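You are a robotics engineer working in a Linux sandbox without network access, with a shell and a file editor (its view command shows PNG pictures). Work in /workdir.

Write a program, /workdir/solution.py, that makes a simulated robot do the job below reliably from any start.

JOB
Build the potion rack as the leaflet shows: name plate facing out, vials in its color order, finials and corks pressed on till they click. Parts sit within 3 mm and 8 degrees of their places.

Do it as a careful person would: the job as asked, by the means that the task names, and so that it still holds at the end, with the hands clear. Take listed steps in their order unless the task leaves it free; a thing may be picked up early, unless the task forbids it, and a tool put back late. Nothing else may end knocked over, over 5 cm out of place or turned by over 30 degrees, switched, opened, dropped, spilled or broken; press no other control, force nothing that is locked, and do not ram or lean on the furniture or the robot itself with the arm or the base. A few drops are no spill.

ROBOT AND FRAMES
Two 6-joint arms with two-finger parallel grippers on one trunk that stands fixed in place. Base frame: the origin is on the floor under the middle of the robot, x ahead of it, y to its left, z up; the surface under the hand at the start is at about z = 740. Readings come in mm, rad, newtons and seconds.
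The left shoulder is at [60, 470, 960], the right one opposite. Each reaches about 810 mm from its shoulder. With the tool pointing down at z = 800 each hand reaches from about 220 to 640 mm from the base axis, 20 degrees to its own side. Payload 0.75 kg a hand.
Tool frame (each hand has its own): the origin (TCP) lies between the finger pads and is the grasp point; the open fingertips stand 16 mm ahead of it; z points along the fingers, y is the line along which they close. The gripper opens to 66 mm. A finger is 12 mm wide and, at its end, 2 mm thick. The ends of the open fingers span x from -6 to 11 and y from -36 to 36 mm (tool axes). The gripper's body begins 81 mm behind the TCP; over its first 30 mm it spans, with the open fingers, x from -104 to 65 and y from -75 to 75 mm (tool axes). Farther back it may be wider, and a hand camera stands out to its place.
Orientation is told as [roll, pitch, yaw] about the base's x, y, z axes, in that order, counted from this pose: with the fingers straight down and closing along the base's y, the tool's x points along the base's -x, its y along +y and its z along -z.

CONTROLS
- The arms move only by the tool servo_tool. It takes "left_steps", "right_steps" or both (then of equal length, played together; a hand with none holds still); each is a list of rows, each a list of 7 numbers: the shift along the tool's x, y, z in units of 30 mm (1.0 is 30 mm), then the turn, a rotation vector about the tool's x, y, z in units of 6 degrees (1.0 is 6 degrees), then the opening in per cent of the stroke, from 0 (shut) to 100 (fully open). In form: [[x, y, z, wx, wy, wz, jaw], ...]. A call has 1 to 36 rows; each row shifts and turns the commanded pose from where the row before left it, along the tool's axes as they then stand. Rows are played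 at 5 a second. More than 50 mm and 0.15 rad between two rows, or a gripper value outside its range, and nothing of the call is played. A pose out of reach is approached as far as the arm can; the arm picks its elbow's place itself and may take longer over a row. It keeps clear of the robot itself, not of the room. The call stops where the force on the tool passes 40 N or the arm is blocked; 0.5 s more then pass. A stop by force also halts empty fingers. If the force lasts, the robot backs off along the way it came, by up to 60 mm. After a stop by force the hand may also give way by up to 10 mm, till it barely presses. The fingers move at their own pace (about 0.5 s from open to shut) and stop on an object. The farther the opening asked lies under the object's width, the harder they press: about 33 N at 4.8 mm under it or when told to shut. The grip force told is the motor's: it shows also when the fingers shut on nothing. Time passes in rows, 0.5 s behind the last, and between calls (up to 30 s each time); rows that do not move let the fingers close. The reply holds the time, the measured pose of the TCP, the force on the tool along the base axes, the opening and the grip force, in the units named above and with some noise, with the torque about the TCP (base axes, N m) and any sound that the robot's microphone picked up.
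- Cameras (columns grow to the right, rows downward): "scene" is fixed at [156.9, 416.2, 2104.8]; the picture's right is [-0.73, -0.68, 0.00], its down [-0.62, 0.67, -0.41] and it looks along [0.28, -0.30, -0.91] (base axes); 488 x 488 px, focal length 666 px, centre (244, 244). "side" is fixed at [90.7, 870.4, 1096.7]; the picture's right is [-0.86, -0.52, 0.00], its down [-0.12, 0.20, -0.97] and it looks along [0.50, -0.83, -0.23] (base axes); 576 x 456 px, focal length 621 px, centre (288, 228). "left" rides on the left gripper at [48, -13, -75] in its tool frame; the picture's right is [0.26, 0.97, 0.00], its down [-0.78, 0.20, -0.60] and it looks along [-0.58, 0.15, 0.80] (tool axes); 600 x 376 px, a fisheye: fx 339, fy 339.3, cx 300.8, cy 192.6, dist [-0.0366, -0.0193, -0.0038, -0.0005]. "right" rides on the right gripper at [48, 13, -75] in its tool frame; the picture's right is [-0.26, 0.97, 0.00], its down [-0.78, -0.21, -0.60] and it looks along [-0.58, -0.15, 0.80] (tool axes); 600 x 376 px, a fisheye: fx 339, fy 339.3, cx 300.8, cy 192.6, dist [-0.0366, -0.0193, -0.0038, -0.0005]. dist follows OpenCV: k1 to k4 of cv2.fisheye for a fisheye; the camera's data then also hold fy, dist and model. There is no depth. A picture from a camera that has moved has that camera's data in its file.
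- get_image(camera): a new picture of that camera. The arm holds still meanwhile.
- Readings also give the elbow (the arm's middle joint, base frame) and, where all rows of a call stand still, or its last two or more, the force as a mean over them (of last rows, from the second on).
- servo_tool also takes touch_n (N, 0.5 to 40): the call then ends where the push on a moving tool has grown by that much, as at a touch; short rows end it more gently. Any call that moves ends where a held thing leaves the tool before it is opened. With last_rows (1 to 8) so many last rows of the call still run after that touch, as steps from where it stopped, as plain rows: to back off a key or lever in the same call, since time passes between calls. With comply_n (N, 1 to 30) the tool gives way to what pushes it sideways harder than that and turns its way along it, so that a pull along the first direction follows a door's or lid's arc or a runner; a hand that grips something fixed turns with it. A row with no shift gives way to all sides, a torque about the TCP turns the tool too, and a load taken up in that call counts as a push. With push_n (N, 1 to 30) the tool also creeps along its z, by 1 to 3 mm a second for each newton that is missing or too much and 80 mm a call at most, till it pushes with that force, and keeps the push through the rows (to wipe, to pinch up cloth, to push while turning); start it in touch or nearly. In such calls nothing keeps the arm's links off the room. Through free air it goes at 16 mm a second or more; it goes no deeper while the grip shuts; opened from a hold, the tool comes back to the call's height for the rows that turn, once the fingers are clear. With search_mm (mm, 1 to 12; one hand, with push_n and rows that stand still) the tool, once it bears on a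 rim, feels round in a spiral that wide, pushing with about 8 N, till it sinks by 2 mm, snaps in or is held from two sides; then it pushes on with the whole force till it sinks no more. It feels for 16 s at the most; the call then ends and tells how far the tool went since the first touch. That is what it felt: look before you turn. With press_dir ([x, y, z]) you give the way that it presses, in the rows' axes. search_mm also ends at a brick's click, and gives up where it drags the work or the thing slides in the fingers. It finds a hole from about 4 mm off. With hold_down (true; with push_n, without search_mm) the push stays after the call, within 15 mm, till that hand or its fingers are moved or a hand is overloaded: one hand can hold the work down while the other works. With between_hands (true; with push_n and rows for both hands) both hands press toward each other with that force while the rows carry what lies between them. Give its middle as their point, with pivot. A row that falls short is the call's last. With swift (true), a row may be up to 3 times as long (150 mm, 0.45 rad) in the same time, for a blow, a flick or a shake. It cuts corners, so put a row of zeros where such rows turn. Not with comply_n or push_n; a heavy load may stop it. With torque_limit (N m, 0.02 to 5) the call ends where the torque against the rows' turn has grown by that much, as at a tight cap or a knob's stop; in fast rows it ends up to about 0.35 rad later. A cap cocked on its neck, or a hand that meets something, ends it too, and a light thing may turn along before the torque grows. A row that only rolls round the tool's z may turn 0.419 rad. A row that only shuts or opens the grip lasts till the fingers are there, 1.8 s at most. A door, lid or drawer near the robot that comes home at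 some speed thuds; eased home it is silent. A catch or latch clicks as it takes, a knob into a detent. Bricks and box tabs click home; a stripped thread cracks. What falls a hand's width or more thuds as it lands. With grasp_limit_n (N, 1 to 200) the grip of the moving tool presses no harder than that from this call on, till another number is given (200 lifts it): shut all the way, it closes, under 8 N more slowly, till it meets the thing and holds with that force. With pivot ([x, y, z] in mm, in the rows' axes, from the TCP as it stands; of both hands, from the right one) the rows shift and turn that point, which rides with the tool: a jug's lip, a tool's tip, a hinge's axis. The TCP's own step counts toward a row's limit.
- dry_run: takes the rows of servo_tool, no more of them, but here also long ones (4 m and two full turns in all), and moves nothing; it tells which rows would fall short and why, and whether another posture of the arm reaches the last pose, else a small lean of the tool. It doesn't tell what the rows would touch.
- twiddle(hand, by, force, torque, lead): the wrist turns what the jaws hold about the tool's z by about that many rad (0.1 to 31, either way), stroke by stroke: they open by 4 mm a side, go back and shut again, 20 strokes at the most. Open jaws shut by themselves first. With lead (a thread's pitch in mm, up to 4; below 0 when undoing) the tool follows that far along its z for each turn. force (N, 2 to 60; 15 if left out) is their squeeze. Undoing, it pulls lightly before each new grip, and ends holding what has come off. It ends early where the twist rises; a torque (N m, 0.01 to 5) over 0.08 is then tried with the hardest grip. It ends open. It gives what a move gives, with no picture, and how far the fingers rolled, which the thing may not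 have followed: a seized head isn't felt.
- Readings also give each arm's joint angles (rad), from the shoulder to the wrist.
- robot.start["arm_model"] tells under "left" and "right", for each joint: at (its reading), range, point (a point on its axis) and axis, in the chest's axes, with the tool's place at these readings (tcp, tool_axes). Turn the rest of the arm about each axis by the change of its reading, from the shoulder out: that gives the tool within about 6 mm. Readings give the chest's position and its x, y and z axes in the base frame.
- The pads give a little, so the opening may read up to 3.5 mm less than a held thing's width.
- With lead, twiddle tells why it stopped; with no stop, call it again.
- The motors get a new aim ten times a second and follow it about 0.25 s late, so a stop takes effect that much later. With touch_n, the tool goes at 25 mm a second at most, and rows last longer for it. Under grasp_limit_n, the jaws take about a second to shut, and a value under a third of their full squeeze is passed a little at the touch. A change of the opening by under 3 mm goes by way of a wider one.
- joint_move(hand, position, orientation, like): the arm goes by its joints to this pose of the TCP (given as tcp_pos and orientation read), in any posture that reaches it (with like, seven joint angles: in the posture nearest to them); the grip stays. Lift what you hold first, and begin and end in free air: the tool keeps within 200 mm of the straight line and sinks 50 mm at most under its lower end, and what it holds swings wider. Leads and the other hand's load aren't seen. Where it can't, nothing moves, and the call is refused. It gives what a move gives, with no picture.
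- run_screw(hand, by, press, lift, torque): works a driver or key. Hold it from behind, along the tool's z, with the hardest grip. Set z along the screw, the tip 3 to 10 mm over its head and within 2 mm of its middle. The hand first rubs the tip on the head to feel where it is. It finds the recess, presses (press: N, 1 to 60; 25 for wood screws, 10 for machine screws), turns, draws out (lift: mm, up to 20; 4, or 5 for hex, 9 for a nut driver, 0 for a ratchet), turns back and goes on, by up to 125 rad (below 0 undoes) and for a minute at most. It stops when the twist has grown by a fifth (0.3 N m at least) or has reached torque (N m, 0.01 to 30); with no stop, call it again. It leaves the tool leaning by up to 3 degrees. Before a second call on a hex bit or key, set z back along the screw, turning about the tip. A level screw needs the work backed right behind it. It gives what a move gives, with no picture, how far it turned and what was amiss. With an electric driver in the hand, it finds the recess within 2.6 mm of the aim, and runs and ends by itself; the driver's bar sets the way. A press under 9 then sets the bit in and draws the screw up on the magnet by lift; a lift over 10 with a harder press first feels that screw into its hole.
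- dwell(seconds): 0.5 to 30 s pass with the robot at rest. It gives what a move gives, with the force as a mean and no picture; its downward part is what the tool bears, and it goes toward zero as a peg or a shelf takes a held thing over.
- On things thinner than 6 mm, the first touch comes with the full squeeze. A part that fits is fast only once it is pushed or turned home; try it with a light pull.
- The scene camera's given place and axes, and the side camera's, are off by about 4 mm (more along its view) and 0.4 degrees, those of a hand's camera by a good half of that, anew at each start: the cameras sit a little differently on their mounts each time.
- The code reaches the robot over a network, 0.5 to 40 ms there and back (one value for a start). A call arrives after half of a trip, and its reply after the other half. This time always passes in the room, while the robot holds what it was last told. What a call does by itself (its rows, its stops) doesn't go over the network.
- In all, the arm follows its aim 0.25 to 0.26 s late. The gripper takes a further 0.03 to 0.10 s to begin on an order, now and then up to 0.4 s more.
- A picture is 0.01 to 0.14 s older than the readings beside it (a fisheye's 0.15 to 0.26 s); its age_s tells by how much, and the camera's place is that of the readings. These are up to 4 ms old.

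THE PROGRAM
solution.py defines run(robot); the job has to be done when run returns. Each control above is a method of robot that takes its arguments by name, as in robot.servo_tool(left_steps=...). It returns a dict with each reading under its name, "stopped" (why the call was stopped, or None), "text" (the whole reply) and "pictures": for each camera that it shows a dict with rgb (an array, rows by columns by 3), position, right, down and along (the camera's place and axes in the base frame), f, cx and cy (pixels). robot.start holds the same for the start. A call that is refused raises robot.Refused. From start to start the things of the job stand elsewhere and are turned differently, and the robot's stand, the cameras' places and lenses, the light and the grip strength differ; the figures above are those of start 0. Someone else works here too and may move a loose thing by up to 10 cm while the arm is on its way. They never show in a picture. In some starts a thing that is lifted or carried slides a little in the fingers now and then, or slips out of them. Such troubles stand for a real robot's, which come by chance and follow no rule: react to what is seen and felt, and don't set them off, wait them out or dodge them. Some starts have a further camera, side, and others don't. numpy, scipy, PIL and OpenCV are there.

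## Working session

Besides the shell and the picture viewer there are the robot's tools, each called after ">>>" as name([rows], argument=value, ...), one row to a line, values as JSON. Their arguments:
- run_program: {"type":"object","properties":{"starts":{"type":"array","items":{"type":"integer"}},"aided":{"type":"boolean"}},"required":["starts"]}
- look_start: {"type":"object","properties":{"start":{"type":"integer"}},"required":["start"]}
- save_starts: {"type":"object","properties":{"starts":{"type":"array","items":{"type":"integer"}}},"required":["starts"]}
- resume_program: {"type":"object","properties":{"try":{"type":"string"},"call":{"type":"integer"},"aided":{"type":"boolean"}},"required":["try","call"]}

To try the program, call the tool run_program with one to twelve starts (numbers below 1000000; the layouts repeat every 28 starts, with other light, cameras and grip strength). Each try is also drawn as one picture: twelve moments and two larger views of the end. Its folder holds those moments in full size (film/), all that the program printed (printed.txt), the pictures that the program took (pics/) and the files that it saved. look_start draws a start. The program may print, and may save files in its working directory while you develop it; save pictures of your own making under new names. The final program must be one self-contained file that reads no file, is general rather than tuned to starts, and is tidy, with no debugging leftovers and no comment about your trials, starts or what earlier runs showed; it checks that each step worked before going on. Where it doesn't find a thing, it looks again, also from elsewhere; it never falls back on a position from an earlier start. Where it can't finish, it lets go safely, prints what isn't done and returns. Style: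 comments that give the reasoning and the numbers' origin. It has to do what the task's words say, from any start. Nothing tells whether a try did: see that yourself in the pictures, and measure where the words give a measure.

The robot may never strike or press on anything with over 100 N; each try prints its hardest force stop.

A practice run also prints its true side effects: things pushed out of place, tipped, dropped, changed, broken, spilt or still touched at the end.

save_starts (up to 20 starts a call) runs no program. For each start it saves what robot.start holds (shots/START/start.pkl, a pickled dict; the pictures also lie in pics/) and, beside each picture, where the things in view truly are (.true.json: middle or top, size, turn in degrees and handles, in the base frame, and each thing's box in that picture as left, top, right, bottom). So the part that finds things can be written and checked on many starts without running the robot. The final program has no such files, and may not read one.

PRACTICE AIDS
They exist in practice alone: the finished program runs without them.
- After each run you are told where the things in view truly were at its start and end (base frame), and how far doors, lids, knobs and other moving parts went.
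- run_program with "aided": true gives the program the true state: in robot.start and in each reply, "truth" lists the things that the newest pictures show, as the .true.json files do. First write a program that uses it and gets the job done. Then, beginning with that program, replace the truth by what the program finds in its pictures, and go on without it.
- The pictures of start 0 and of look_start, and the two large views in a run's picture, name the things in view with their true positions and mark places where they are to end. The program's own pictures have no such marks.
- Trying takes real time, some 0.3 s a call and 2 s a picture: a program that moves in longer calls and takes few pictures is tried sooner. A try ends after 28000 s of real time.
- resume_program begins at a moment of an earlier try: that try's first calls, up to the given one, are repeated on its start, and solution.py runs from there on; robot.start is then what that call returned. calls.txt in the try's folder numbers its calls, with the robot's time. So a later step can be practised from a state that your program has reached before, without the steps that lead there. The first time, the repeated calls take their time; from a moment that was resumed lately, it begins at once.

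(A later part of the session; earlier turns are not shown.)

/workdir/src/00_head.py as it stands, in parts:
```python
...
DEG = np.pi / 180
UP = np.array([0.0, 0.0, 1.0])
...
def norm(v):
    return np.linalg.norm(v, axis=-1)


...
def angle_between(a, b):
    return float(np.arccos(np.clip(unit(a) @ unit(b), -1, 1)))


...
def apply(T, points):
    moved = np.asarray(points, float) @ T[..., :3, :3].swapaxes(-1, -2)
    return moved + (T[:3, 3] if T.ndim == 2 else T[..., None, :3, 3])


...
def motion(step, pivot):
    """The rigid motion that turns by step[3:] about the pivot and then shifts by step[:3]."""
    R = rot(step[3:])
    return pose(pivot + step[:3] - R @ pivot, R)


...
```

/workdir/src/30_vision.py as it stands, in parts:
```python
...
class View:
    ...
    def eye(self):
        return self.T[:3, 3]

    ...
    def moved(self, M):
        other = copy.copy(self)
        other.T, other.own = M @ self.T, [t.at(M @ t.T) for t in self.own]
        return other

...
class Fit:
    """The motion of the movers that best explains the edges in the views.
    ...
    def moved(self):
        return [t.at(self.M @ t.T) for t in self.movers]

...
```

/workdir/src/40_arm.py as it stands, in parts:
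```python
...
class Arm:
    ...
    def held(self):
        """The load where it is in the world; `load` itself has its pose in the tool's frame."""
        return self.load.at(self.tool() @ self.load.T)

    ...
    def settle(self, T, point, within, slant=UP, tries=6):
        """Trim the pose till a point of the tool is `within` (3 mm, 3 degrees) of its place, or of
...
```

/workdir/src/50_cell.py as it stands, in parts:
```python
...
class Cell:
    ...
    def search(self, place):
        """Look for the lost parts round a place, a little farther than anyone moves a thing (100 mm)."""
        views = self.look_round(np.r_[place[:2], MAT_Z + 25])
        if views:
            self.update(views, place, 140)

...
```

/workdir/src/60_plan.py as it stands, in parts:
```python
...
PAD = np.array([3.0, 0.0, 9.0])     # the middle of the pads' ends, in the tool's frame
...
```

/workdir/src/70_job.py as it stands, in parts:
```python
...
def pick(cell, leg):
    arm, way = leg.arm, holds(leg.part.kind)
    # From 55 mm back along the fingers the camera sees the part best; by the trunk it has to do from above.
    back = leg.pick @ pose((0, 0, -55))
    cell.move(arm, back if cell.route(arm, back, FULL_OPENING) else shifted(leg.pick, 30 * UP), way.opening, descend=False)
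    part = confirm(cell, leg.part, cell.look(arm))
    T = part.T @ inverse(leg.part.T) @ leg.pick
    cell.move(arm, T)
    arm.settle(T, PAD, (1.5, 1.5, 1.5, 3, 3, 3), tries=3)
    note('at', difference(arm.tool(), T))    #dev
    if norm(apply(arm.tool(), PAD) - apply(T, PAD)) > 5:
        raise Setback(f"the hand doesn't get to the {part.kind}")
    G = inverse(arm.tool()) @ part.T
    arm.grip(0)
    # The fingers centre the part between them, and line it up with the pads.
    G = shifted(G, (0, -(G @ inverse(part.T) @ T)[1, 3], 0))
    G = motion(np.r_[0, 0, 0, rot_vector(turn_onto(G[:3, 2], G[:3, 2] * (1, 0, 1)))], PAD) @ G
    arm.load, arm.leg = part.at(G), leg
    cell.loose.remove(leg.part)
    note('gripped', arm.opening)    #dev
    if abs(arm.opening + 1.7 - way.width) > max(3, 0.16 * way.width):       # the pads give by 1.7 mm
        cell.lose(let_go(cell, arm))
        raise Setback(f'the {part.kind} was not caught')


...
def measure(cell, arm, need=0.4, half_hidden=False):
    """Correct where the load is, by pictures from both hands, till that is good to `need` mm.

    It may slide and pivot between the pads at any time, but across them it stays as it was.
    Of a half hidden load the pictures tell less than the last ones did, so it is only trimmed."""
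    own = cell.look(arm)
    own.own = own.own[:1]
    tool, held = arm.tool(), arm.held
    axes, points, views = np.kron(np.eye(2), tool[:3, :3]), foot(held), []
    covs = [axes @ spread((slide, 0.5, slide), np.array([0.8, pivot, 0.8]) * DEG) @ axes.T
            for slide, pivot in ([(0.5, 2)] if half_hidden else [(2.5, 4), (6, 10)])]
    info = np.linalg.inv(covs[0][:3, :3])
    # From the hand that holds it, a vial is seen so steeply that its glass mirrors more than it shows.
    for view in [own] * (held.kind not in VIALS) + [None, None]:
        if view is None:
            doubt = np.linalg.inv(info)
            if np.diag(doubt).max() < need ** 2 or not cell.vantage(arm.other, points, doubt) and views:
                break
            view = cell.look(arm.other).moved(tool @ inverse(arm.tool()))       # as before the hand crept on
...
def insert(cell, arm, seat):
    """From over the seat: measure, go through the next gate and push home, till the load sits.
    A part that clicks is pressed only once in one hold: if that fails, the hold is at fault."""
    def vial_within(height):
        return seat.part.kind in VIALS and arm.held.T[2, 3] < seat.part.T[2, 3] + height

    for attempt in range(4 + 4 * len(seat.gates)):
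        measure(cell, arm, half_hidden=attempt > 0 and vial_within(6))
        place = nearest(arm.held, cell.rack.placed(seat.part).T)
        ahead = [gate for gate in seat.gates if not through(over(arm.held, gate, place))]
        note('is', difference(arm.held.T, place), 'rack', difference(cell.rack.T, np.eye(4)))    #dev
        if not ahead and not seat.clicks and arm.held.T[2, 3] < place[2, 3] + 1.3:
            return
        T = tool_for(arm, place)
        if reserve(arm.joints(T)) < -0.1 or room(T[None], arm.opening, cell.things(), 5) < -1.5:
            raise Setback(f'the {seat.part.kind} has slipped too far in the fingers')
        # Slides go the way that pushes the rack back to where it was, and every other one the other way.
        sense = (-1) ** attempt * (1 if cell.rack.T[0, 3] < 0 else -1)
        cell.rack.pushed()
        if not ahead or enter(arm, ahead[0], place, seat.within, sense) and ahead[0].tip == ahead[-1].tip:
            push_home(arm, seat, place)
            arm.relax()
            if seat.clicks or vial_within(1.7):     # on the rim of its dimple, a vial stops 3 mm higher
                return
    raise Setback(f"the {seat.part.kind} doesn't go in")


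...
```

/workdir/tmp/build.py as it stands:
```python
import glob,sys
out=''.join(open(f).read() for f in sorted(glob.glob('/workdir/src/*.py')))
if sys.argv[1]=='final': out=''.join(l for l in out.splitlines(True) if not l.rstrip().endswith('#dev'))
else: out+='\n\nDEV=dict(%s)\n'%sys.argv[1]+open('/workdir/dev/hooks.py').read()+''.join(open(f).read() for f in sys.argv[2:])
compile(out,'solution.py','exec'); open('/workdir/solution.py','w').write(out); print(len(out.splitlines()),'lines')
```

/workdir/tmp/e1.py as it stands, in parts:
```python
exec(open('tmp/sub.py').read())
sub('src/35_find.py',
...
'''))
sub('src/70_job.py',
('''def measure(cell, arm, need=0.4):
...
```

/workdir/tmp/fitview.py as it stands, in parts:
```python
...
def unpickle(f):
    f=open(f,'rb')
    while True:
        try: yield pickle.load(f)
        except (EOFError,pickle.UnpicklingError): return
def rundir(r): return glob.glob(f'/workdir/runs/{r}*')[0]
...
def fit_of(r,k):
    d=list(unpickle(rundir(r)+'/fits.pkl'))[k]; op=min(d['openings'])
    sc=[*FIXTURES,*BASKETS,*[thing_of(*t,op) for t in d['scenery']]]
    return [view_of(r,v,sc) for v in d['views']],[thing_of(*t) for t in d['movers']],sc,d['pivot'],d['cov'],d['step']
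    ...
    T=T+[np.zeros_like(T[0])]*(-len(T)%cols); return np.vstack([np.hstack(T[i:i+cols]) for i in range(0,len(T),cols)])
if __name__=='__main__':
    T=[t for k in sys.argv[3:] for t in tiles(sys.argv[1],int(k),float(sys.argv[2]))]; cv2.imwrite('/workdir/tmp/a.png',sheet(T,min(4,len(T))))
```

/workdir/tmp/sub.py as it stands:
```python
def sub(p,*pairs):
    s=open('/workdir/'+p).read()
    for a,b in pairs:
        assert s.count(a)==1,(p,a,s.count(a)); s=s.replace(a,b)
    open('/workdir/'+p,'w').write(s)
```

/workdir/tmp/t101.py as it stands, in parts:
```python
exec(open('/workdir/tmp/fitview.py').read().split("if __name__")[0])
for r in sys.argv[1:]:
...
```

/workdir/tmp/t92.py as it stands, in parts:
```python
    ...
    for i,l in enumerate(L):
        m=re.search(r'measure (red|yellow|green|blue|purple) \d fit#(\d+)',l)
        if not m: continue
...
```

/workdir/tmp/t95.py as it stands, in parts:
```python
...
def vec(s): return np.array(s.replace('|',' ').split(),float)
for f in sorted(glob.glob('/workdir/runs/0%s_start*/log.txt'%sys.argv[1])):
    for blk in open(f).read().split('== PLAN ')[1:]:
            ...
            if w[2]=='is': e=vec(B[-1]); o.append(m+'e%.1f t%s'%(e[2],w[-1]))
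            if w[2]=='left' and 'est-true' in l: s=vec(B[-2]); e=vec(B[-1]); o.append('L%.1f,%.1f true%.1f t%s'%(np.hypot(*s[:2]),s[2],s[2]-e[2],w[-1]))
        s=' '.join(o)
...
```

View /workdir/tmp/a.png

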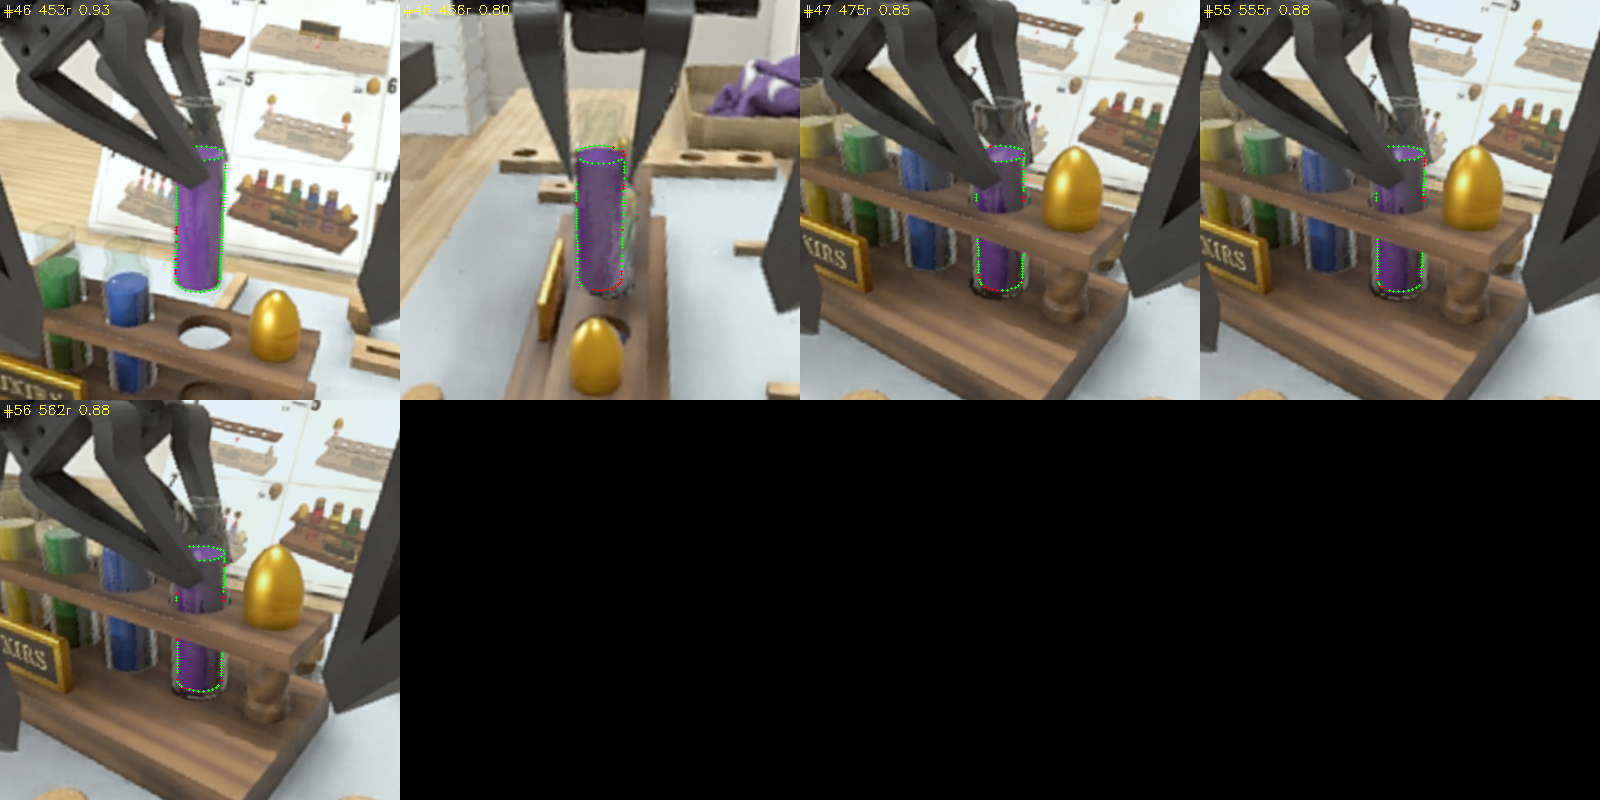

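```bash
cd /workdir && cat > tmp/t102.py <<'E'
exec(open('/workdir/tmp/fitview.py').read().split("if __name__")[0])
import re
for r in sys.argv[1:]:
    L=open(rundir(r)+'/log.txt').read().split('\n'); D=list(unpickle(rundir(r)+'/fits.pkl'))
    for i,l in enumerate(L):
        m=re.search(r'measure (red|yellow|green|blue|purple) \d fit#(\d+)',l)
        if not m or ' is ' not in L[i+1] or 'est-true' not in L[i+1]: continue
        k=int(m[2]); d=D[k]; T=d['movers'][0][1]
        if T[2,3]>772 or norm(T[:2,3]*(1,0))>8: continue
        e=np.array(re.findall(r'\[([-\d. ]+)\]',L[i+1])[-1].split(),float); tilt=int(L[i+1].split()[-1])
        V,M,S,p,cov,step=fit_of(r,k); true=apply(motion(step,p),M[0].centre)-e
        w,U=np.linalg.eigh(cov[:3,:3]); w2,U2=np.linalg.eigh(cov[3:,3:]); y=U2[:,2]; Y=np.outer(y,y); I=np.eye(3)
        o=[]
        for s,a in ((.5,2),(.5,4),(.5,10),(2.5,4)):
            c=np.zeros((6,6)); c[:3,:3]=s*s*(I-Y)+.25*Y; c[3:,3:]=(a*DEG)**2*Y+(.8*DEG)**2*(I-Y)
            f=Fit(V,M,S,p,c); q=f.moved[0]; o.append((f.count,norm((q.centre-true)[:2]),(q.centre-true)[2],angle_between(q.axis,UP)/DEG))
        if max(abs(x[3]-tilt) for x in o)>2.2 or max(abs(x[2]-.7) for x in o)>1.8: print(r[1:].replace('_start','/'),k,'t%d'%tilt,' | '.join('n%d %.1f %.1f t%.0f'%x for x in o),flush=True)
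        else: print('.',flush=True)
E
export OMP_NUM_THREADS=1; ls runs | grep -E '^02[012]_' | xargs -P2 -n1 timeout 300 python3 tmp/t102.py > tmp/o.txt 2>&1; grep -c '^\.' tmp/o.txt; grep -v '^\.' tmp/o.txt | head -40
```

```text
124
20/56 39 t1 n64 1.0 -2.1 t1 | n63 1.0 -2.1 t1 | n63 1.0 -2.1 t1 | n65 0.9 -4.0 t1
20/69 49 t12 n28 1.5 -1.1 t2 | n80 1.7 -0.9 t12 | n77 1.7 -0.9 t12 | n82 2.2 -1.3 t10
20/74 36 t1 n42 1.8 5.4 t2 | n33 1.9 5.4 t2 | n36 1.8 5.4 t2 | n54 0.9 1.4 t1
20/74 47 t0 n78 0.6 1.2 t0 | n73 0.6 1.3 t0 | n76 0.6 1.2 t0 | n62 0.7 -1.5 t0
21/109 34 t180 n43 1.4 -1.1 t2 | n40 1.3 -1.2 t3 | n44 1.2 -1.1 t4 | n41 0.9 -4.0 t2
21/109 39 t180 n35 0.1 1.8 t1 | n37 0.2 1.8 t1 | n35 0.2 1.8 t1 | n36 0.3 1.8 t2
21/109 40 t178 n44 0.7 1.7 t1 | n48 0.6 1.7 t2 | n49 0.6 1.7 t2 | n62 0.5 0.6 t2
21/110 48 t0 n62 0.6 1.3 t0 | n62 0.6 1.3 t0 | n60 0.6 1.3 t1 | n58 0.6 3.3 t0
21/110 49 t1 n58 0.5 2.8 t1 | n58 0.4 2.8 t1 | n57 0.4 2.8 t1 | n58 0.4 1.5 t1
21/94 33 t2 n39 0.7 0.5 t1 | n39 0.7 0.5 t1 | n33 0.7 0.4 t1 | n41 0.5 -2.6 t8
21/94 34 t7 n31 0.4 -1.8 t1 | n33 0.6 -1.9 t2 | n33 0.6 -1.9 t2 | n33 0.9 -1.8 t2
22/117 43 t0 n56 1.3 0.0 t0 | n56 1.3 -0.0 t0 | n59 1.4 -0.0 t0 | n67 1.5 -1.3 t1
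22/116 58 t1 n66 0.5 4.7 t1 | n68 0.5 4.7 t1 | n67 0.5 4.7 t1 | n79 0.5 0.3 t1
22/136 38 t13 n26 1.4 -0.1 t5 | n43 0.4 0.3 t12 | n43 0.4 0.3 t12 | n50 0.3 1.6 t12
```

```bash
cd /workdir && cat > tmp/e2.py <<'E'
exec(open('tmp/sub.py').read())
sub('src/70_job.py',
('''    Of a half hidden load the pictures tell less than the last ones did, so it is only trimmed."""''',
 '''    Of a half hidden load the pictures tell little, so the last measure counts for more."""'''),
('''([(0.5, 2)] if half_hidden else [(2.5, 4), (6, 10)])]''','''([(0.5, 4), (2.5, 4)] if half_hidden else [(2.5, 4), (6, 10)])]'''),
('''    arm.settle(T, PAD, (1.5, 1.5, 1.5, 3, 3, 3), tries=3)
''','''    for mm in (1.5, 2.5):       # far out, the joints' jumps are too long for the finer aim
        arm.settle(T, PAD, (mm, mm, mm, 3, 3, 3), tries=3)
'''),
('''        if not ahead and not seat.clicks and arm.held.T[2, 3] < place[2, 3] + 1.3:
            return
''','''        if not ahead and not seat.clicks and arm.held.T[2, 3] < place[2, 3] + 1.3:
            return
        if attempt > 3 and vial_within(6):      # let go, it drops in or can be taken anew
            return
'''))
E
python3 tmp/e2.py && python3 tmp/build.py "setbacks=10"
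```

```text
2272 lines
```

>>> run_program(starts=[113,121,131,132,139,114,120,133,130,119], aided=true)

```text
start 113: the program ran to its end; ended at 1094 s after 608 calls; force stops 0; side effects: none; picture: runs/023_start113/film.png
truly, at the start (base frame, mm): name plate middle [520.0, -170.0, 771.0], turned -90.0 degrees; rack rail middle [550.0, 60.0, 765.0], turned -90.0 degrees; turned post middle [425.0, 396.0, 773.0], turned -155.0 degrees; turned post middle [611.0, 355.0, 773.0], turned -87.0 degrees; red vial middle [332.0, 278.0, 795.0], turned -51.0 degrees; yellow vial middle [252.0, 221.0, 784.0], turned 146.0 degrees; green vial middle [479.0, 261.0, 795.0], turned -57.0 degrees; blue vial middle [326.0, 424.0, 784.0], turned 174.0 degrees; purple vial middle [316.0, 190.0, 795.0], turned -101.0 degrees; acorn finial middle [317.0, -114.0, 766.0], turned 35.0 degrees; acorn finial middle [626.0, -153.0, 752.0], turned 95.0 degrees; cork stopper middle [296.0, -278.0, 763.0], turned -49.0 degrees; cork stopper middle [329.0, 26.0, 763.0], turned 24.0 degrees; cork stopper middle [611.0, -179.0, 752.0], turned 173.0 degrees; cork stopper middle [236.0, -157.0, 752.0], turned -124.0 degrees; cork stopper middle [464.0, -344.0, 752.0], turned 81.0 degrees
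truly, at the end (base frame, mm): name plate middle [390.0, 33.0, 779.0], turned -90.0 degrees; rack rail middle [431.0, 33.0, 809.0], turned -90.0 degrees; turned post middle [430.0, -89.0, 791.0], turned 94.0 degrees; turned post middle [430.0, 155.0, 791.0], turned -154.0 degrees; red vial middle [430.0, 118.0, 809.0], turned -160.0 degrees; yellow vial middle [430.0, 76.0, 809.0], turned 47.0 degrees; green vial middle [430.0, 33.0, 809.0], turned -177.0 degrees; blue vial middle [431.0, -10.0, 809.0], turned 36.0 degrees; purple vial middle [431.0, -53.0, 809.0], turned 127.0 degrees; acorn finial middle [430.0, -89.0, 829.0], turned -60.0 degrees; acorn finial middle [430.0, 155.0, 829.0], turned 104.0 degrees; cork stopper middle [431.0, -53.0, 855.0], turned 106.0 degrees; cork stopper middle [430.0, 118.0, 855.0], turned -129.0 degrees; cork stopper middle [430.0, 33.0, 855.0], turned -154.0 degrees; cork stopper middle [430.0, 76.0, 855.0], turned -142.0 degrees; cork stopper middle [431.0, -10.0, 855.0], turned 64.0 degrees
The rack is built.
built 16 calls 608 sim 1093 real 1519 (robot 1298) cpu 171

start 121: the program ran to its end; ended at 1361 s after 728 calls; force stops 0; side effects: none; picture: runs/023_start121/film.png
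truly, at the start (base frame, mm): name plate middle [520.0, -170.0, 771.0], turned -90.0 degrees; rack rail middle [550.0, 60.0, 765.0], turned -90.0 degrees; turned post middle [307.0, 393.0, 773.0], turned -143.0 degrees; turned post middle [315.0, 239.0, 784.0], turned -89.0 degrees; red vial middle [565.0, 234.0, 795.0], turned -170.0 degrees; yellow vial middle [456.0, 399.0, 784.0], turned -170.0 degrees; green vial middle [629.0, 272.0, 784.0], turned 180.0 degrees; blue vial middle [508.0, 280.0, 795.0], turned 119.0 degrees; purple vial middle [258.0, 211.0, 784.0], turned 140.0 degrees; acorn finial middle [621.0, -250.0, 752.0], turned -95.0 degrees; acorn finial middle [357.0, -319.0, 755.0], turned 30.0 degrees; cork stopper middle [407.0, -334.0, 752.0], turned 82.0 degrees; cork stopper middle [245.0, -213.0, 752.0], turned -176.0 degrees; cork stopper middle [608.0, -175.0, 750.0], turned -156.0 degrees; cork stopper middle [468.0, -147.0, 763.0], turned -132.0 degrees; cork stopper middle [554.0, -136.0, 763.0], turned 110.0 degrees
truly, at the end (base frame, mm): name plate middle [390.0, 36.0, 779.0], turned -90.0 degrees; rack rail middle [429.0, 37.0, 809.0], turned -90.0 degrees; turned post middle [429.0, -86.0, 791.0], turned 102.0 degrees; turned post middle [430.0, 158.0, 791.0], turned 179.0 degrees; red vial middle [429.0, 122.0, 809.0], turned 90.0 degrees; yellow vial middle [429.0, 79.0, 809.0], turned 88.0 degrees; green vial middle [430.0, 36.0, 809.0], turned 77.0 degrees; blue vial middle [429.0, -7.0, 809.0], turned -9.0 degrees; purple vial middle [428.0, -50.0, 809.0], turned 7.0 degrees; acorn finial middle [430.0, 158.0, 829.0], turned -135.0 degrees; acorn finial middle [429.0, -86.0, 829.0], turned 100.0 degrees; cork stopper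 middle [429.0, 122.0, 855.0], turned 52.0 degrees; cork stopper middle [430.0, 36.0, 855.0], turned 151.0 degrees; cork stopper middle [429.0, 79.0, 855.0], turned 119.0 degrees; cork stopper middle [429.0, -7.0, 855.0], turned 174.0 degrees; cork stopper middle [428.0, -50.0, 855.0], turned 40.0 degrees
corks: the cork is no longer where it was
The rack is built.
built 16 calls 728 sim 1360 real 1939 (robot 1662) cpu 215

start 131: the program ran to its end; ended at 1375 s after 794 calls; force stops 0; side effects: none; picture: runs/023_start131/film.png
truly, at the start (base frame, mm): name plate middle [520.0, -170.0, 771.0], turned -90.0 degrees; rack rail middle [550.0, 60.0, 765.0], turned -90.0 degrees; turned post middle [292.0, 379.0, 773.0], turned 52.0 degrees; turned post middle [348.0, 412.0, 750.0], turned -2.0 degrees; red vial middle [317.0, 251.0, 795.0], turned -116.0 degrees; yellow vial middle [325.0, -17.0, 795.0], turned -175.0 degrees; green vial middle [526.0, 265.0, 795.0], turned 38.0 degrees; blue vial middle [409.0, 216.0, 795.0], turned 75.0 degrees; purple vial middle [556.0, 382.0, 792.0], turned 12.0 degrees; acorn finial middle [576.0, -130.0, 766.0], turned -139.0 degrees; acorn finial middle [282.0, -60.0, 766.0], turned -81.0 degrees; cork stopper middle [332.0, -309.0, 750.0], turned -66.0 degrees; cork stopper middle [410.0, -156.0, 763.0], turned -91.0 degrees; cork stopper middle [614.0, -241.0, 752.0], turned 110.0 degrees; cork stopper middle [339.0, -180.0, 763.0], turned 81.0 degrees; cork stopper middle [621.0, 70.0, 750.0], turned 89.0 degrees
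truly, at the end (base frame, mm): name plate middle [391.0, 34.0, 779.0], turned -90.0 degrees; rack rail middle [431.0, 33.0, 809.0], turned -90.0 degrees; turned post middle [431.0, 155.0, 791.0], turned 10.0 degrees; turned post middle [430.0, -89.0, 791.0], turned 121.0 degrees; red vial middle [430.0, 119.0, 809.0], turned 144.0 degrees; yellow vial middle [431.0, 76.0, 809.0], turned 5.0 degrees; green vial middle [430.0, 32.0, 809.0], turned -91.0 degrees; blue vial middle [430.0, -10.0, 809.0], turned -35.0 degrees; purple vial middle [430.0, -52.0, 809.0], turned -169.0 degrees; acorn finial middle [430.0, -89.0, 829.0], turned -77.0 degrees; acorn finial middle [431.0, 155.0, 829.0], turned -170.0 degrees; cork stopper middle [431.0, 76.0, 855.0], turned 88.0 degrees; cork stopper middle [430.0, 32.0, 855.0], turned -71.0 degrees; cork stopper middle [430.0, -10.0, 855.0], turned 147.0 degrees; cork stopper middle [430.0, -52.0, 855.0], turned -78.0 degrees; cork stopper middle [423.0, 118.0, 865.0], turned 115.0 degrees
corks: the cork isn't home yet
corks: the cork isn't home yet
corks: the cork isn't home yet
corks: the cork isn't seen in its place
corks: the cork can't be found
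corks: no way to bring the cork to its place
corks: the cork can't be found
Not done: corks
built 15 calls 794 sim 1375 real 2070 (robot 1822) cpu 194

start 132: the program ran to its end; ended at 1296 s after 715 calls; force stops 0; side effects: none; picture: runs/023_start132/film.png
truly, at the start (base frame, mm): name plate middle [570.0, -170.0, 771.0], turned -90.0 degrees; rack rail middle [600.0, 60.0, 765.0], turned -90.0 degrees; turned post middle [688.0, 145.0, 753.0], turned -99.0 degrees; turned post middle [304.0, 117.0, 773.0], turned -25.0 degrees; red vial middle [364.0, 245.0, 795.0], turned -75.0 degrees; yellow vial middle [374.0, 397.0, 784.0], turned 150.0 degrees; green vial middle [531.0, 254.0, 795.0], turned 21.0 degrees; blue vial middle [526.0, 410.0, 753.0], turned -173.0 degrees; purple vial middle [473.0, 413.0, 784.0], turned 101.0 degrees; acorn finial middle [289.0, -67.0, 755.0], turned 90.0 degrees; acorn finial middle [338.0, -171.0, 766.0], turned 35.0 degrees; cork stopper middle [349.0, -112.0, 763.0], turned -1.0 degrees; cork stopper middle [620.0, -287.0, 763.0], turned -110.0 degrees; cork stopper middle [657.0, -105.0, 752.0], turned 169.0 degrees; cork stopper middle [469.0, -343.0, 752.0], turned 176.0 degrees; cork stopper middle [695.0, -222.0, 752.0], turned 21.0 degrees
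truly, at the end (base frame, mm): name plate middle [441.0, 36.0, 779.0], turned -90.0 degrees; rack rail middle [481.0, 36.0, 809.0], turned -90.0 degrees; turned post middle [481.0, -86.0, 791.0], turned -169.0 degrees; turned post middle [480.0, 158.0, 791.0], turned -109.0 degrees; red vial middle [481.0, 123.0, 809.0], turned -158.0 degrees; yellow vial middle [480.0, 79.0, 809.0], turned 34.0 degrees; green vial middle [481.0, 36.0, 809.0], turned -101.0 degrees; blue vial middle [480.0, -8.0, 809.0], turned -122.0 degrees; purple vial middle [481.0, -50.0, 809.0], turned 164.0 degrees; acorn finial middle [480.0, 158.0, 829.0], turned -17.0 degrees; acorn finial middle [481.0, -86.0, 829.0], turned 10.0 degrees; cork stopper middle [481.0, 123.0, 855.0], turned -84.0 degrees; cork stopper middle [480.0, -8.0, 855.0], turned -164.0 degrees; cork stopper middle [480.0, 79.0, 855.0], turned -173.0 degrees; cork stopper middle [481.0, -50.0, 855.0], turned -164.0 degrees; cork stopper middle [481.0, 36.0, 855.0], turned 45.0 degrees
posts: the post was not caught
The rack is built.
built 16 calls 715 sim 1295 real 1823 (robot 1568) cpu 189

start 139: the program ran to its end; ended at 1340 s after 709 calls; force stops 1, the hardest at 40 N; side effects: none; picture: runs/023_start139/film.png
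truly, at the start (base frame, mm): name plate middle [570.0, -220.0, 771.0], turned -90.0 degrees; rack rail middle [600.0, 10.0, 765.0], turned -90.0 degrees; turned post middle [354.0, -16.0, 784.0], turned 7.0 degrees; turned post middle [361.0, 187.0, 784.0], turned 47.0 degrees; red vial middle [363.0, 33.0, 795.0], turned -94.0 degrees; yellow vial middle [291.0, 15.0, 784.0], turned 18.0 degrees; green vial middle [389.0, 341.0, 784.0], turned 28.0 degrees; blue vial middle [644.0, 282.0, 795.0], turned -19.0 degrees; purple vial middle [326.0, 331.0, 784.0], turned 119.0 degrees; acorn finial middle [460.0, -256.0, 766.0], turned 46.0 degrees; acorn finial middle [382.0, -83.0, 766.0], turned 150.0 degrees; cork stopper middle [307.0, -228.0, 752.0], turned 167.0 degrees; cork stopper middle [548.0, -142.0, 763.0], turned -17.0 degrees; cork stopper middle [544.0, -55.0, 763.0], turned 49.0 degrees; cork stopper middle [349.0, -371.0, 750.0], turned -175.0 degrees; cork stopper middle [625.0, -278.0, 763.0], turned 163.0 degrees
truly, at the end (base frame, mm): name plate middle [440.0, -14.0, 779.0], turned -90.0 degrees; rack rail middle [480.0, -14.0, 809.0], turned -90.0 degrees; turned post middle [480.0, -136.0, 791.0], turned 91.0 degrees; turned post middle [480.0, 108.0, 791.0], turned -21.0 degrees; red vial middle [480.0, 71.0, 809.0], turned 132.0 degrees; yellow vial middle [481.0, 30.0, 809.0], turned -99.0 degrees; green vial middle [480.0, -13.0, 809.0], turned -92.0 degrees; blue vial middle [479.0, -57.0, 809.0], turned -156.0 degrees; purple vial middle [479.0, -100.0, 809.0], turned -102.0 degrees; acorn finial middle [480.0, 108.0, 829.0], turned 106.0 degrees; acorn finial middle [480.0, -136.0, 829.0], turned 82.0 degrees; cork stopper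 middle [479.0, -100.0, 855.0], turned -66.0 degrees; cork stopper middle [481.0, 30.0, 855.0], turned -49.0 degrees; cork stopper middle [479.0, -57.0, 855.0], turned -43.0 degrees; cork stopper middle [480.0, 71.0, 855.0], turned -48.0 degrees; cork stopper middle [480.0, -13.0, 855.0], turned 141.0 degrees
purple vial: the right arm stopped: stopped in row 3 (right hand): the force on the tool passed its limit at 40 N (the readings are from after the stop); the commanded pose is now the measured one
purple vial: the purple is no longer where it was
purple vial: the purple has slipped too far in the fingers
corks: the hand doesn't get to the cork
The rack is built.
built 16 calls 709 sim 1339 real 1925 (robot 1677) cpu 182

start 114: the program ran to its end; ended at 1115 s after 612 calls; force stops 0; side effects: none; picture: runs/023_start114/film.png
truly, at the start (base frame, mm): name plate middle [570.0, -220.0, 771.0], turned -90.0 degrees; rack rail middle [600.0, 10.0, 765.0], turned -90.0 degrees; turned post middle [365.0, -126.0, 784.0], turned 97.0 degrees; turned post middle [517.0, 162.0, 784.0], turned 6.0 degrees; red vial middle [696.0, 237.0, 784.0], turned -104.0 degrees; yellow vial middle [547.0, 332.0, 792.0], turned 53.0 degrees; green vial middle [415.0, 352.0, 784.0], turned 101.0 degrees; blue vial middle [291.0, -30.0, 784.0], turned 157.0 degrees; purple vial middle [475.0, 237.0, 795.0], turned 20.0 degrees; acorn finial middle [340.0, -167.0, 766.0], turned -107.0 degrees; acorn finial middle [613.0, -243.0, 766.0], turned -178.0 degrees; cork stopper middle [350.0, 14.0, 763.0], turned 70.0 degrees; cork stopper middle [702.0, -283.0, 752.0], turned -74.0 degrees; cork stopper middle [657.0, -224.0, 752.0], turned 113.0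 degrees; cork stopper middle [514.0, -361.0, 752.0], turned 95.0 degrees; cork stopper middle [658.0, -317.0, 752.0], turned -115.0 degrees
truly, at the end (base frame, mm): name plate middle [439.0, -14.0, 779.0], turned -90.0 degrees; rack rail middle [479.0, -15.0, 809.0], turned -90.0 degrees; turned post middle [479.0, -137.0, 791.0], turned 27.0 degrees; turned post middle [479.0, 107.0, 791.0], turned -56.0 degrees; red vial middle [478.0, 71.0, 809.0], turned 157.0 degrees; yellow vial middle [479.0, 29.0, 809.0], turned -104.0 degrees; green vial middle [479.0, -14.0, 809.0], turned -33.0 degrees; blue vial middle [478.0, -58.0, 809.0], turned -160.0 degrees; purple vial middle [479.0, -100.0, 809.0], turned -52.0 degrees; acorn finial middle [479.0, -137.0, 829.0], turned -101.0 degrees; acorn finial middle [479.0, 107.0, 829.0], turned -137.0 degrees; cork stopper middle [478.0, 71.0, 855.0], turned 8.0 degrees; cork stopper middle [479.0, 29.0, 855.0], turned -38.0 degrees; cork stopper middle [479.0, -14.0, 855.0], turned 176.0 degrees; cork stopper middle [479.0, -100.0, 855.0], turned -123.0 degrees; cork stopper middle [478.0, -58.0, 855.0], turned -22.0 degrees
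The rack is built.
built 16 calls 612 sim 1114 real 1628 (robot 1437) cpu 126

start 120: the program ran to its end; ended at 1330 s after 745 calls; force stops 0; side effects: none; picture: runs/023_start120/film.png
truly, at the start (base frame, mm): name plate middle [570.0, -220.0, 771.0], turned -90.0 degrees; rack rail middle [600.0, 10.0, 765.0], turned -90.0 degrees; turned post middle [337.0, 202.0, 784.0], turned 28.0 degrees; turned post middle [393.0, 46.0, 784.0], turned 47.0 degrees; red vial middle [556.0, 233.0, 795.0], turned 81.0 degrees; yellow vial middle [382.0, -20.0, 795.0], turned 177.0 degrees; green vial middle [609.0, 180.0, 795.0], turned -23.0 degrees; blue vial middle [688.0, 260.0, 784.0], turned -165.0 degrees; purple vial middle [299.0, 243.0, 784.0], turned 98.0 degrees; acorn finial middle [317.0, -388.0, 755.0], turned -88.0 degrees; acorn finial middle [429.0, -332.0, 766.0], turned -29.0 degrees; cork stopper middle [500.0, -385.0, 752.0], turned -123.0 degrees; cork stopper middle [327.0, -336.0, 763.0], turned 16.0 degrees; cork stopper middle [428.0, -381.0, 752.0], turned 51.0 degrees; cork stopper middle [313.0, -72.0, 752.0], turned -59.0 degrees; cork stopper middle [359.0, -139.0, 763.0], turned 113.0 degrees
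truly, at the end (base frame, mm): name plate middle [442.0, -12.0, 779.0], turned -90.0 degrees; rack rail middle [482.0, -12.0, 809.0], turned -90.0 degrees; turned post middle [482.0, -134.0, 791.0], turned 37.0 degrees; turned post middle [481.0, 110.0, 791.0], turned -24.0 degrees; red vial middle [481.0, 74.0, 809.0], turned -50.0 degrees; yellow vial middle [481.0, 31.0, 809.0], turned 127.0 degrees; green vial middle [482.0, -12.0, 809.0], turned -130.0 degrees; blue vial middle [482.0, -55.0, 809.0], turned 81.0 degrees; purple vial middle [482.0, -98.0, 809.0], turned -52.0 degrees; acorn finial middle [482.0, -134.0, 829.0], turned -114.0 degrees; acorn finial middle [481.0, 110.0, 829.0], turned 72.0 degrees; cork stopper middle [481.0, 31.0, 855.0], turned -172.0 degrees; cork stopper middle [482.0, -98.0, 855.0], turned 167.0 degrees; cork stopper middle [482.0, -55.0, 855.0], turned 65.0 degrees; cork stopper middle [481.0, 74.0, 855.0], turned -63.0 degrees; cork stopper middle [482.0, -12.0, 855.0], turned 116.0 degrees
posts: the post doesn't go in
green vial: the hand doesn't get to the green
The rack is built.
built 16 calls 745 sim 1329 real 1848 (robot 1612) cpu 170

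start 133: the program ran to its end; ended at 1209 s after 673 calls; force stops 0; side effects: none; picture: runs/023_start133/film.png
truly, at the start (base frame, mm): name plate middle [570.0, -170.0, 771.0], turned -90.0 degrees; rack rail middle [600.0, 60.0, 765.0], turned -90.0 degrees; turned post middle [488.0, 327.0, 787.0], turned -42.0 degrees; turned post middle [663.0, 252.0, 773.0], turned 17.0 degrees; red vial middle [590.0, 268.0, 795.0], turned 155.0 degrees; yellow vial middle [360.0, 77.0, 795.0], turned 125.0 degrees; green vial middle [605.0, 325.0, 798.0], turned -90.0 degrees; blue vial middle [537.0, 267.0, 795.0], turned -162.0 degrees; purple vial middle [358.0, 271.0, 795.0], turned -41.0 degrees; acorn finial middle [344.0, -310.0, 755.0], turned -107.0 degrees; acorn finial middle [294.0, -12.0, 755.0], turned -42.0 degrees; cork stopper middle [474.0, -137.0, 763.0], turned -178.0 degrees; cork stopper middle [401.0, 53.0, 763.0], turned 0.0 degrees; cork stopper middle [359.0, -54.0, 763.0], turned 139.0 degrees; cork stopper middle [331.0, -240.0, 763.0], turned -78.0 degrees; cork stopper middle [671.0, -114.0, 750.0], turned -86.0 degrees
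truly, at the end (base frame, mm): name plate middle [442.0, 35.0, 779.0], turned -91.0 degrees; rack rail middle [482.0, 35.0, 809.0], turned -91.0 degrees; turned post middle [483.0, 157.0, 791.0], turned -103.0 degrees; turned post middle [480.0, -88.0, 791.0], turned 148.0 degrees; red vial middle [482.0, 120.0, 809.0], turned 163.0 degrees; yellow vial middle [481.0, 78.0, 809.0], turned 15.0 degrees; green vial middle [482.0, 35.0, 809.0], turned 149.0 degrees; blue vial middle [481.0, -8.0, 809.0], turned 75.0 degrees; purple vial middle [480.0, -51.0, 809.0], turned -59.0 degrees; acorn finial middle [480.0, -88.0, 829.0], turned -118.0 degrees; acorn finial middle [483.0, 157.0, 829.0], turned -127.0 degrees; cork stopper middle [480.0, -51.0, 855.0], turned 148.0 degrees; cork stopper middle [482.0, 120.0, 855.0], turned 53.0 degrees; cork stopper middle [481.0, 78.0, 855.0], turned 106.0 degrees; cork stopper middle [481.0, -8.0, 855.0], turned -78.0 degrees; cork stopper middle [482.0, 35.0, 855.0], turned -130.0 degrees
The rack is built.
built 16 calls 673 sim 1208 real 1733 (robot 1494) cpu 182

start 130: the program ran to its end; ended at 1194 s after 672 calls; force stops 0; side effects: none; picture: runs/023_start130/film.png
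truly, at the start (base frame, mm): name plate middle [570.0, -220.0, 771.0], turned -90.0 degrees; rack rail middle [600.0, 10.0, 765.0], turned -90.0 degrees; turned post middle [368.0, -53.0, 784.0], turned 29.0 degrees; turned post middle [382.0, 131.0, 784.0], turned -173.0 degrees; red vial middle [335.0, 196.0, 795.0], turned -136.0 degrees; yellow vial middle [592.0, 332.0, 792.0], turned -66.0 degrees; green vial middle [442.0, 349.0, 784.0], turned -83.0 degrees; blue vial middle [356.0, 334.0, 784.0], turned 102.0 degrees; purple vial middle [386.0, 33.0, 795.0], turned -29.0 degrees; acorn finial middle [312.0, -235.0, 755.0], turned 180.0 degrees; acorn finial middle [332.0, 35.0, 766.0], turned 164.0 degrees; cork stopper middle [429.0, -332.0, 763.0], turned -40.0 degrees; cork stopper middle [481.0, -182.0, 763.0], turned -92.0 degrees; cork stopper middle [531.0, -226.0, 763.0], turned 151.0 degrees; cork stopper middle [392.0, -373.0, 752.0], turned 170.0 degrees; cork stopper middle [369.0, -164.0, 763.0], turned 84.0 degrees
truly, at the end (base frame, mm): name plate middle [441.0, -15.0, 779.0], turned -90.0 degrees; rack rail middle [481.0, -16.0, 809.0], turned -90.0 degrees; turned post middle [481.0, -138.0, 791.0], turned -12.0 degrees; turned post middle [481.0, 107.0, 791.0], turned -37.0 degrees; red vial middle [482.0, 71.0, 809.0], turned 100.0 degrees; yellow vial middle [481.0, 28.0, 809.0], turned 128.0 degrees; green vial middle [480.0, -16.0, 809.0], turned 152.0 degrees; blue vial middle [481.0, -58.0, 809.0], turned 133.0 degrees; purple vial middle [480.0, -102.0, 809.0], turned 34.0 degrees; acorn finial middle [481.0, 107.0, 829.0], turned 106.0 degrees; acorn finial middle [481.0, -138.0, 829.0], turned 173.0 degrees; cork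 stopper middle [481.0, -58.0, 855.0], turned -66.0 degrees; cork stopper middle [480.0, -16.0, 855.0], turned -84.0 degrees; cork stopper middle [480.0, -102.0, 855.0], turned -163.0 degrees; cork stopper middle [481.0, 28.0, 855.0], turned -166.0 degrees; cork stopper middle [482.0, 71.0, 855.0], turned 63.0 degrees
The rack is built.
built 16 calls 672 sim 1194 real 1777 (robot 1553) cpu 159

start 119: the program ran to its end; ended at 1143 s after 638 calls; force stops 0; side effects: none; picture: runs/023_start119/film.png
truly, at the start (base frame, mm): name plate middle [570.0, -170.0, 771.0], turned -90.0 degrees; rack rail middle [600.0, 60.0, 765.0], turned -90.0 degrees; turned post middle [401.0, 185.0, 784.0], turned 92.0 degrees; turned post middle [303.0, 182.0, 773.0], turned 102.0 degrees; red vial middle [687.0, 315.0, 784.0], turned -125.0 degrees; yellow vial middle [455.0, 411.0, 784.0], turned 107.0 degrees; green vial middle [392.0, 362.0, 795.0], turned 167.0 degrees; blue vial middle [690.0, 202.0, 777.0], turned -65.0 degrees; purple vial middle [605.0, 240.0, 795.0], turned 163.0 degrees; acorn finial middle [339.0, -105.0, 766.0], turned 163.0 degrees; acorn finial middle [659.0, -155.0, 755.0], turned 119.0 degrees; cork stopper middle [349.0, 88.0, 763.0], turned -170.0 degrees; cork stopper middle [403.0, -313.0, 752.0], turned 88.0 degrees; cork stopper middle [626.0, -206.0, 763.0], turned -35.0 degrees; cork stopper middle [507.0, -220.0, 763.0], turned -178.0 degrees; cork stopper middle [575.0, -290.0, 763.0], turned 38.0 degrees
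truly, at the end (base frame, mm): name plate middle [439.0, 36.0, 779.0], turned -90.0 degrees; rack rail middle [479.0, 36.0, 809.0], turned -89.0 degrees; turned post middle [480.0, -86.0, 791.0], turned -9.0 degrees; turned post middle [478.0, 158.0, 791.0], turned 30.0 degrees; red vial middle [478.0, 123.0, 809.0], turned 128.0 degrees; yellow vial middle [478.0, 79.0, 809.0], turned -47.0 degrees; green vial middle [479.0, 36.0, 809.0], turned 38.0 degrees; blue vial middle [478.0, -7.0, 809.0], turned 35.0 degrees; purple vial middle [480.0, -50.0, 809.0], turned -81.0 degrees; acorn finial middle [480.0, -86.0, 829.0], turned 111.0 degrees; acorn finial middle [478.0, 158.0, 829.0], turned 111.0 degrees; cork stopper middle [478.0, 123.0, 855.0], turned 104.0 degrees; cork stopper middle [479.0, 36.0, 855.0], turned 92.0 degrees; cork stopper middle [478.0, -7.0, 855.0], turned -9.0 degrees; cork stopper middle [480.0, -50.0, 855.0], turned -147.0 degrees; cork stopper middle [478.0, 79.0, 855.0], turned 98.0 degrees
The rack is built.
built 16 calls 638 sim 1143 real 1648 (robot 1422) cpu 164
```

```bash
cd /workdir; awk '$1>=585' runs/023_start131/log.txt | grep -v ' look ' | cut -c1-175 | awk '{$2=""; print}' | head -90
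```

```text
585  left cork rack [0.7 -2.2 0.0 | 0.0 -0.0 -0.2] fit#60 [583, 585] share 0.70 n 38 [-0.8 0.4 -0.1 | -0.6 -1.9 0.0] | est-true [1.1 -0.8 -9.1] tilt 180
585  !! SETBACK the cork isn't home yet
587  recovered; lost []
587  == PLAN cork [0.1 84.2 855.9] tilt 1 left cost 0.6 pick [-3.4 85.3 876.3] h-17 t1 put [-1.8 82.6 876.5] h24 t0 SEAT 0.5s
592  confirm cork fit#61 [592] share 0.28 n 5 [0.3 -0.3 -0.0 | 0.0 0.0 0.0] | est-true [1.4 -1.1 -9.1] tilt 180
593  at [-0.3 0.8 -1.3 | 0.3 -0.1 -0.4]
594  gripped 19.80 | est-true [1.5 -0.6 -9.2] tilt 180
599  measure cork 2 fit#62 [596, 599] share 0.46 n 30 [0.6 -0.0 1.0 | 0.9 2.8 0.0] in hand [3.0 -0.2 30.2]
599  is [-1.3 0.3 0.5 | 0.5 0.8 0.0] rack [0.5 -2.1 0.0 | 0.0 -0.0 -0.2] | est-true [0.7 -0.9 -8.5] tilt 180
600  down [0.1 0.5 0.9 | 0.2 0.0 0.1] [5.1 -5.8 -1.6]
601  press 3 [0.5 0.4 0.4 | 0.2 -0.1 -0.1] [-2.0 1.8 5.8]
602  press 7 [0.5 0.2 0.4 | 0.1 -0.2 -0.1] [-0.4 1.0 11.0]
603  press 12 [0.1 0.7 -1.7 | 0.1 -0.0 -0.0] [-1.0 0.4 12.7]
604  press 18 [-0.5 1.2 -5.3 | 0.5 0.3 -0.1] [2.1 -2.3 14.6]
611  left cork rack [0.3 -2.2 0.0 | 0.0 -0.0 -0.3] fit#63 [609, 611] share 0.60 n 43 [-0.0 0.8 0.3 | -0.5 0.1 0.0] | est-true [-0.4 -0.4 -8.7] tilt 180
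611  !! SETBACK the cork isn't home yet
613  recovered; lost []
613  == PLAN cork [0.6 84.6 856.3] tilt 0 left cost 0.6 pick [1.4 81.9 876.8] h-104 t0 put [1.8 81.0 876.5] h23 t0 SEAT 0.6s
617  confirm cork fit#64 [617] share 0.45 n 9 [-0.2 0.8 -0.0 | -0.0 -0.0 0.0] | est-true [-0.7 0.4 -8.7] tilt 180
618  at [0.7 0.6 -0.7 | 0.3 0.1 0.5]
619  gripped 19.60 | est-true [-0.1 0.8 -9.6] tilt 180
624  measure cork 2 fit#65 [621, 624] share 0.54 n 31 [0.0 -0.6 -2.2 | 0.6 0.3 -0.0] in hand [2.1 -0.1 34.1]
624  is [1.7 1.4 -2.3 | -0.1 0.5 0.0] rack [0.2 -2.2 0.0 | 0.0 -0.0 -0.3] | est-true [1.3 0.2 -11.3] tilt 180
625  down [-0.4 -0.0 0.0 | -0.2 -0.3 0.1] [6.3 -6.6 -1.1]
626  press 3 [-0.9 0.8 -2.0 | 0.1 0.0 0.1] [-4.0 3.2 1.7]
627  press 7 [-0.8 0.8 -2.1 | 0.1 0.0 0.1] [-3.5 3.9 5.8]
628  press 12 [-0.5 0.5 -2.5 | 0.1 0.0 0.1] [2.0 -2.0 13.9]
629  press 18 [-1.1 1.1 -5.7 | 0.4 0.4 0.1] [-0.4 0.8 13.9]
636  left cork rack [0.2 -2.8 0.0 | 0.0 -0.0 -0.3] fit#66 [634, 636] share 0.55 n 32 [-1.0 1.1 -0.4 | -2.0 -1.6 -0.0] | est-true [0.5 -0.6 -9.4] tilt 180
636  !! SETBACK the cork isn't home yet
638  recovered; lost []
638  == PLAN cork [-0.5 84.4 855.6] tilt 2 left cost 0.6 pick [-1.5 88.0 876.0] h-51 t2 put [0.3 86.2 876.5] h19 t0 SEAT 0.6s
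641  confirm cork fit#67 [641] share 0.68 n 13 [-0.5 -0.5 -0.2 | 1.6 0.2 0.0] | est-true [0.0 -1.1 -9.5] tilt 180
642  at [-0.3 -1.0 0.4 | -0.0 -0.1 -0.1]
643  gripped 19.70 | est-true [0.5 -0.0 -11.4] tilt 179
647  measure cork 2 fit#68 [645, 647] share 0.60 n 34 [0.2 -0.1 2.0 | 0.8 0.2 0.0] in hand [1.7 -0.2 30.9]
647  is [-2.0 0.2 -0.5 | 0.6 -1.2 0.0] rack [0.3 -2.4 0.0 | 0.0 -0.0 -0.3] | est-true [0.5 -0.3 -9.5] tilt 179
648  down [0.8 -1.4 0.0 | 0.1 -0.2 -0.2] [-5.0 5.4 0.5]
649  press 3 [-0.2 -1.8 -0.5 | -0.1 0.1 -0.2] [2.6 -2.5 6.6]
650  press 7 [-0.6 -0.8 -2.3 | -0.1 0.1 -0.0] [2.6 -2.5 8.2]
651  press 12 [-1.8 1.1 -6.5 | 0.3 0.4 -0.1] [0.7 -1.1 9.7]
658  left cork rack [0.5 -2.0 0.0 | 0.0 -0.0 -0.3] fit#69 [656, 658] share 0.25 n 14 [-0.7 -0.1 -3.2 | -0.6 -0.7 0.0] | est-true [7.2 0.9 -12.2] tilt 180
668  left cork rack [0.4 -2.1 0.0 | 0.0 -0.0 -0.3] fit#70 [661, 664, 668] share 0.46 n 49 [-3.1 -1.5 -2.0 | -7.3 -9.5 -0.0] | est-true [4.6 -0.6 -11.0] tilt 180
668  !! SETBACK the cork isn't seen in its place
681  recovered; lost ['cork']
724  == NO PLAN cork [-0.8 84.2 849.4] [0.0 -0.0 1.0]
724  !! SETBACK the cork can't be found
736  recovered; lost []
736  == NO PLAN cork [85.4 59.4 766.8] [-0.4 -0.1 -0.9]
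736  !! SETBACK no way to bring the cork to its place
748  recovered; lost ['cork']
790  == NO PLAN cork [85.4 59.4 766.8] [-0.4 -0.1 -0.9]
790  !! SETBACK the cork can't be found
```

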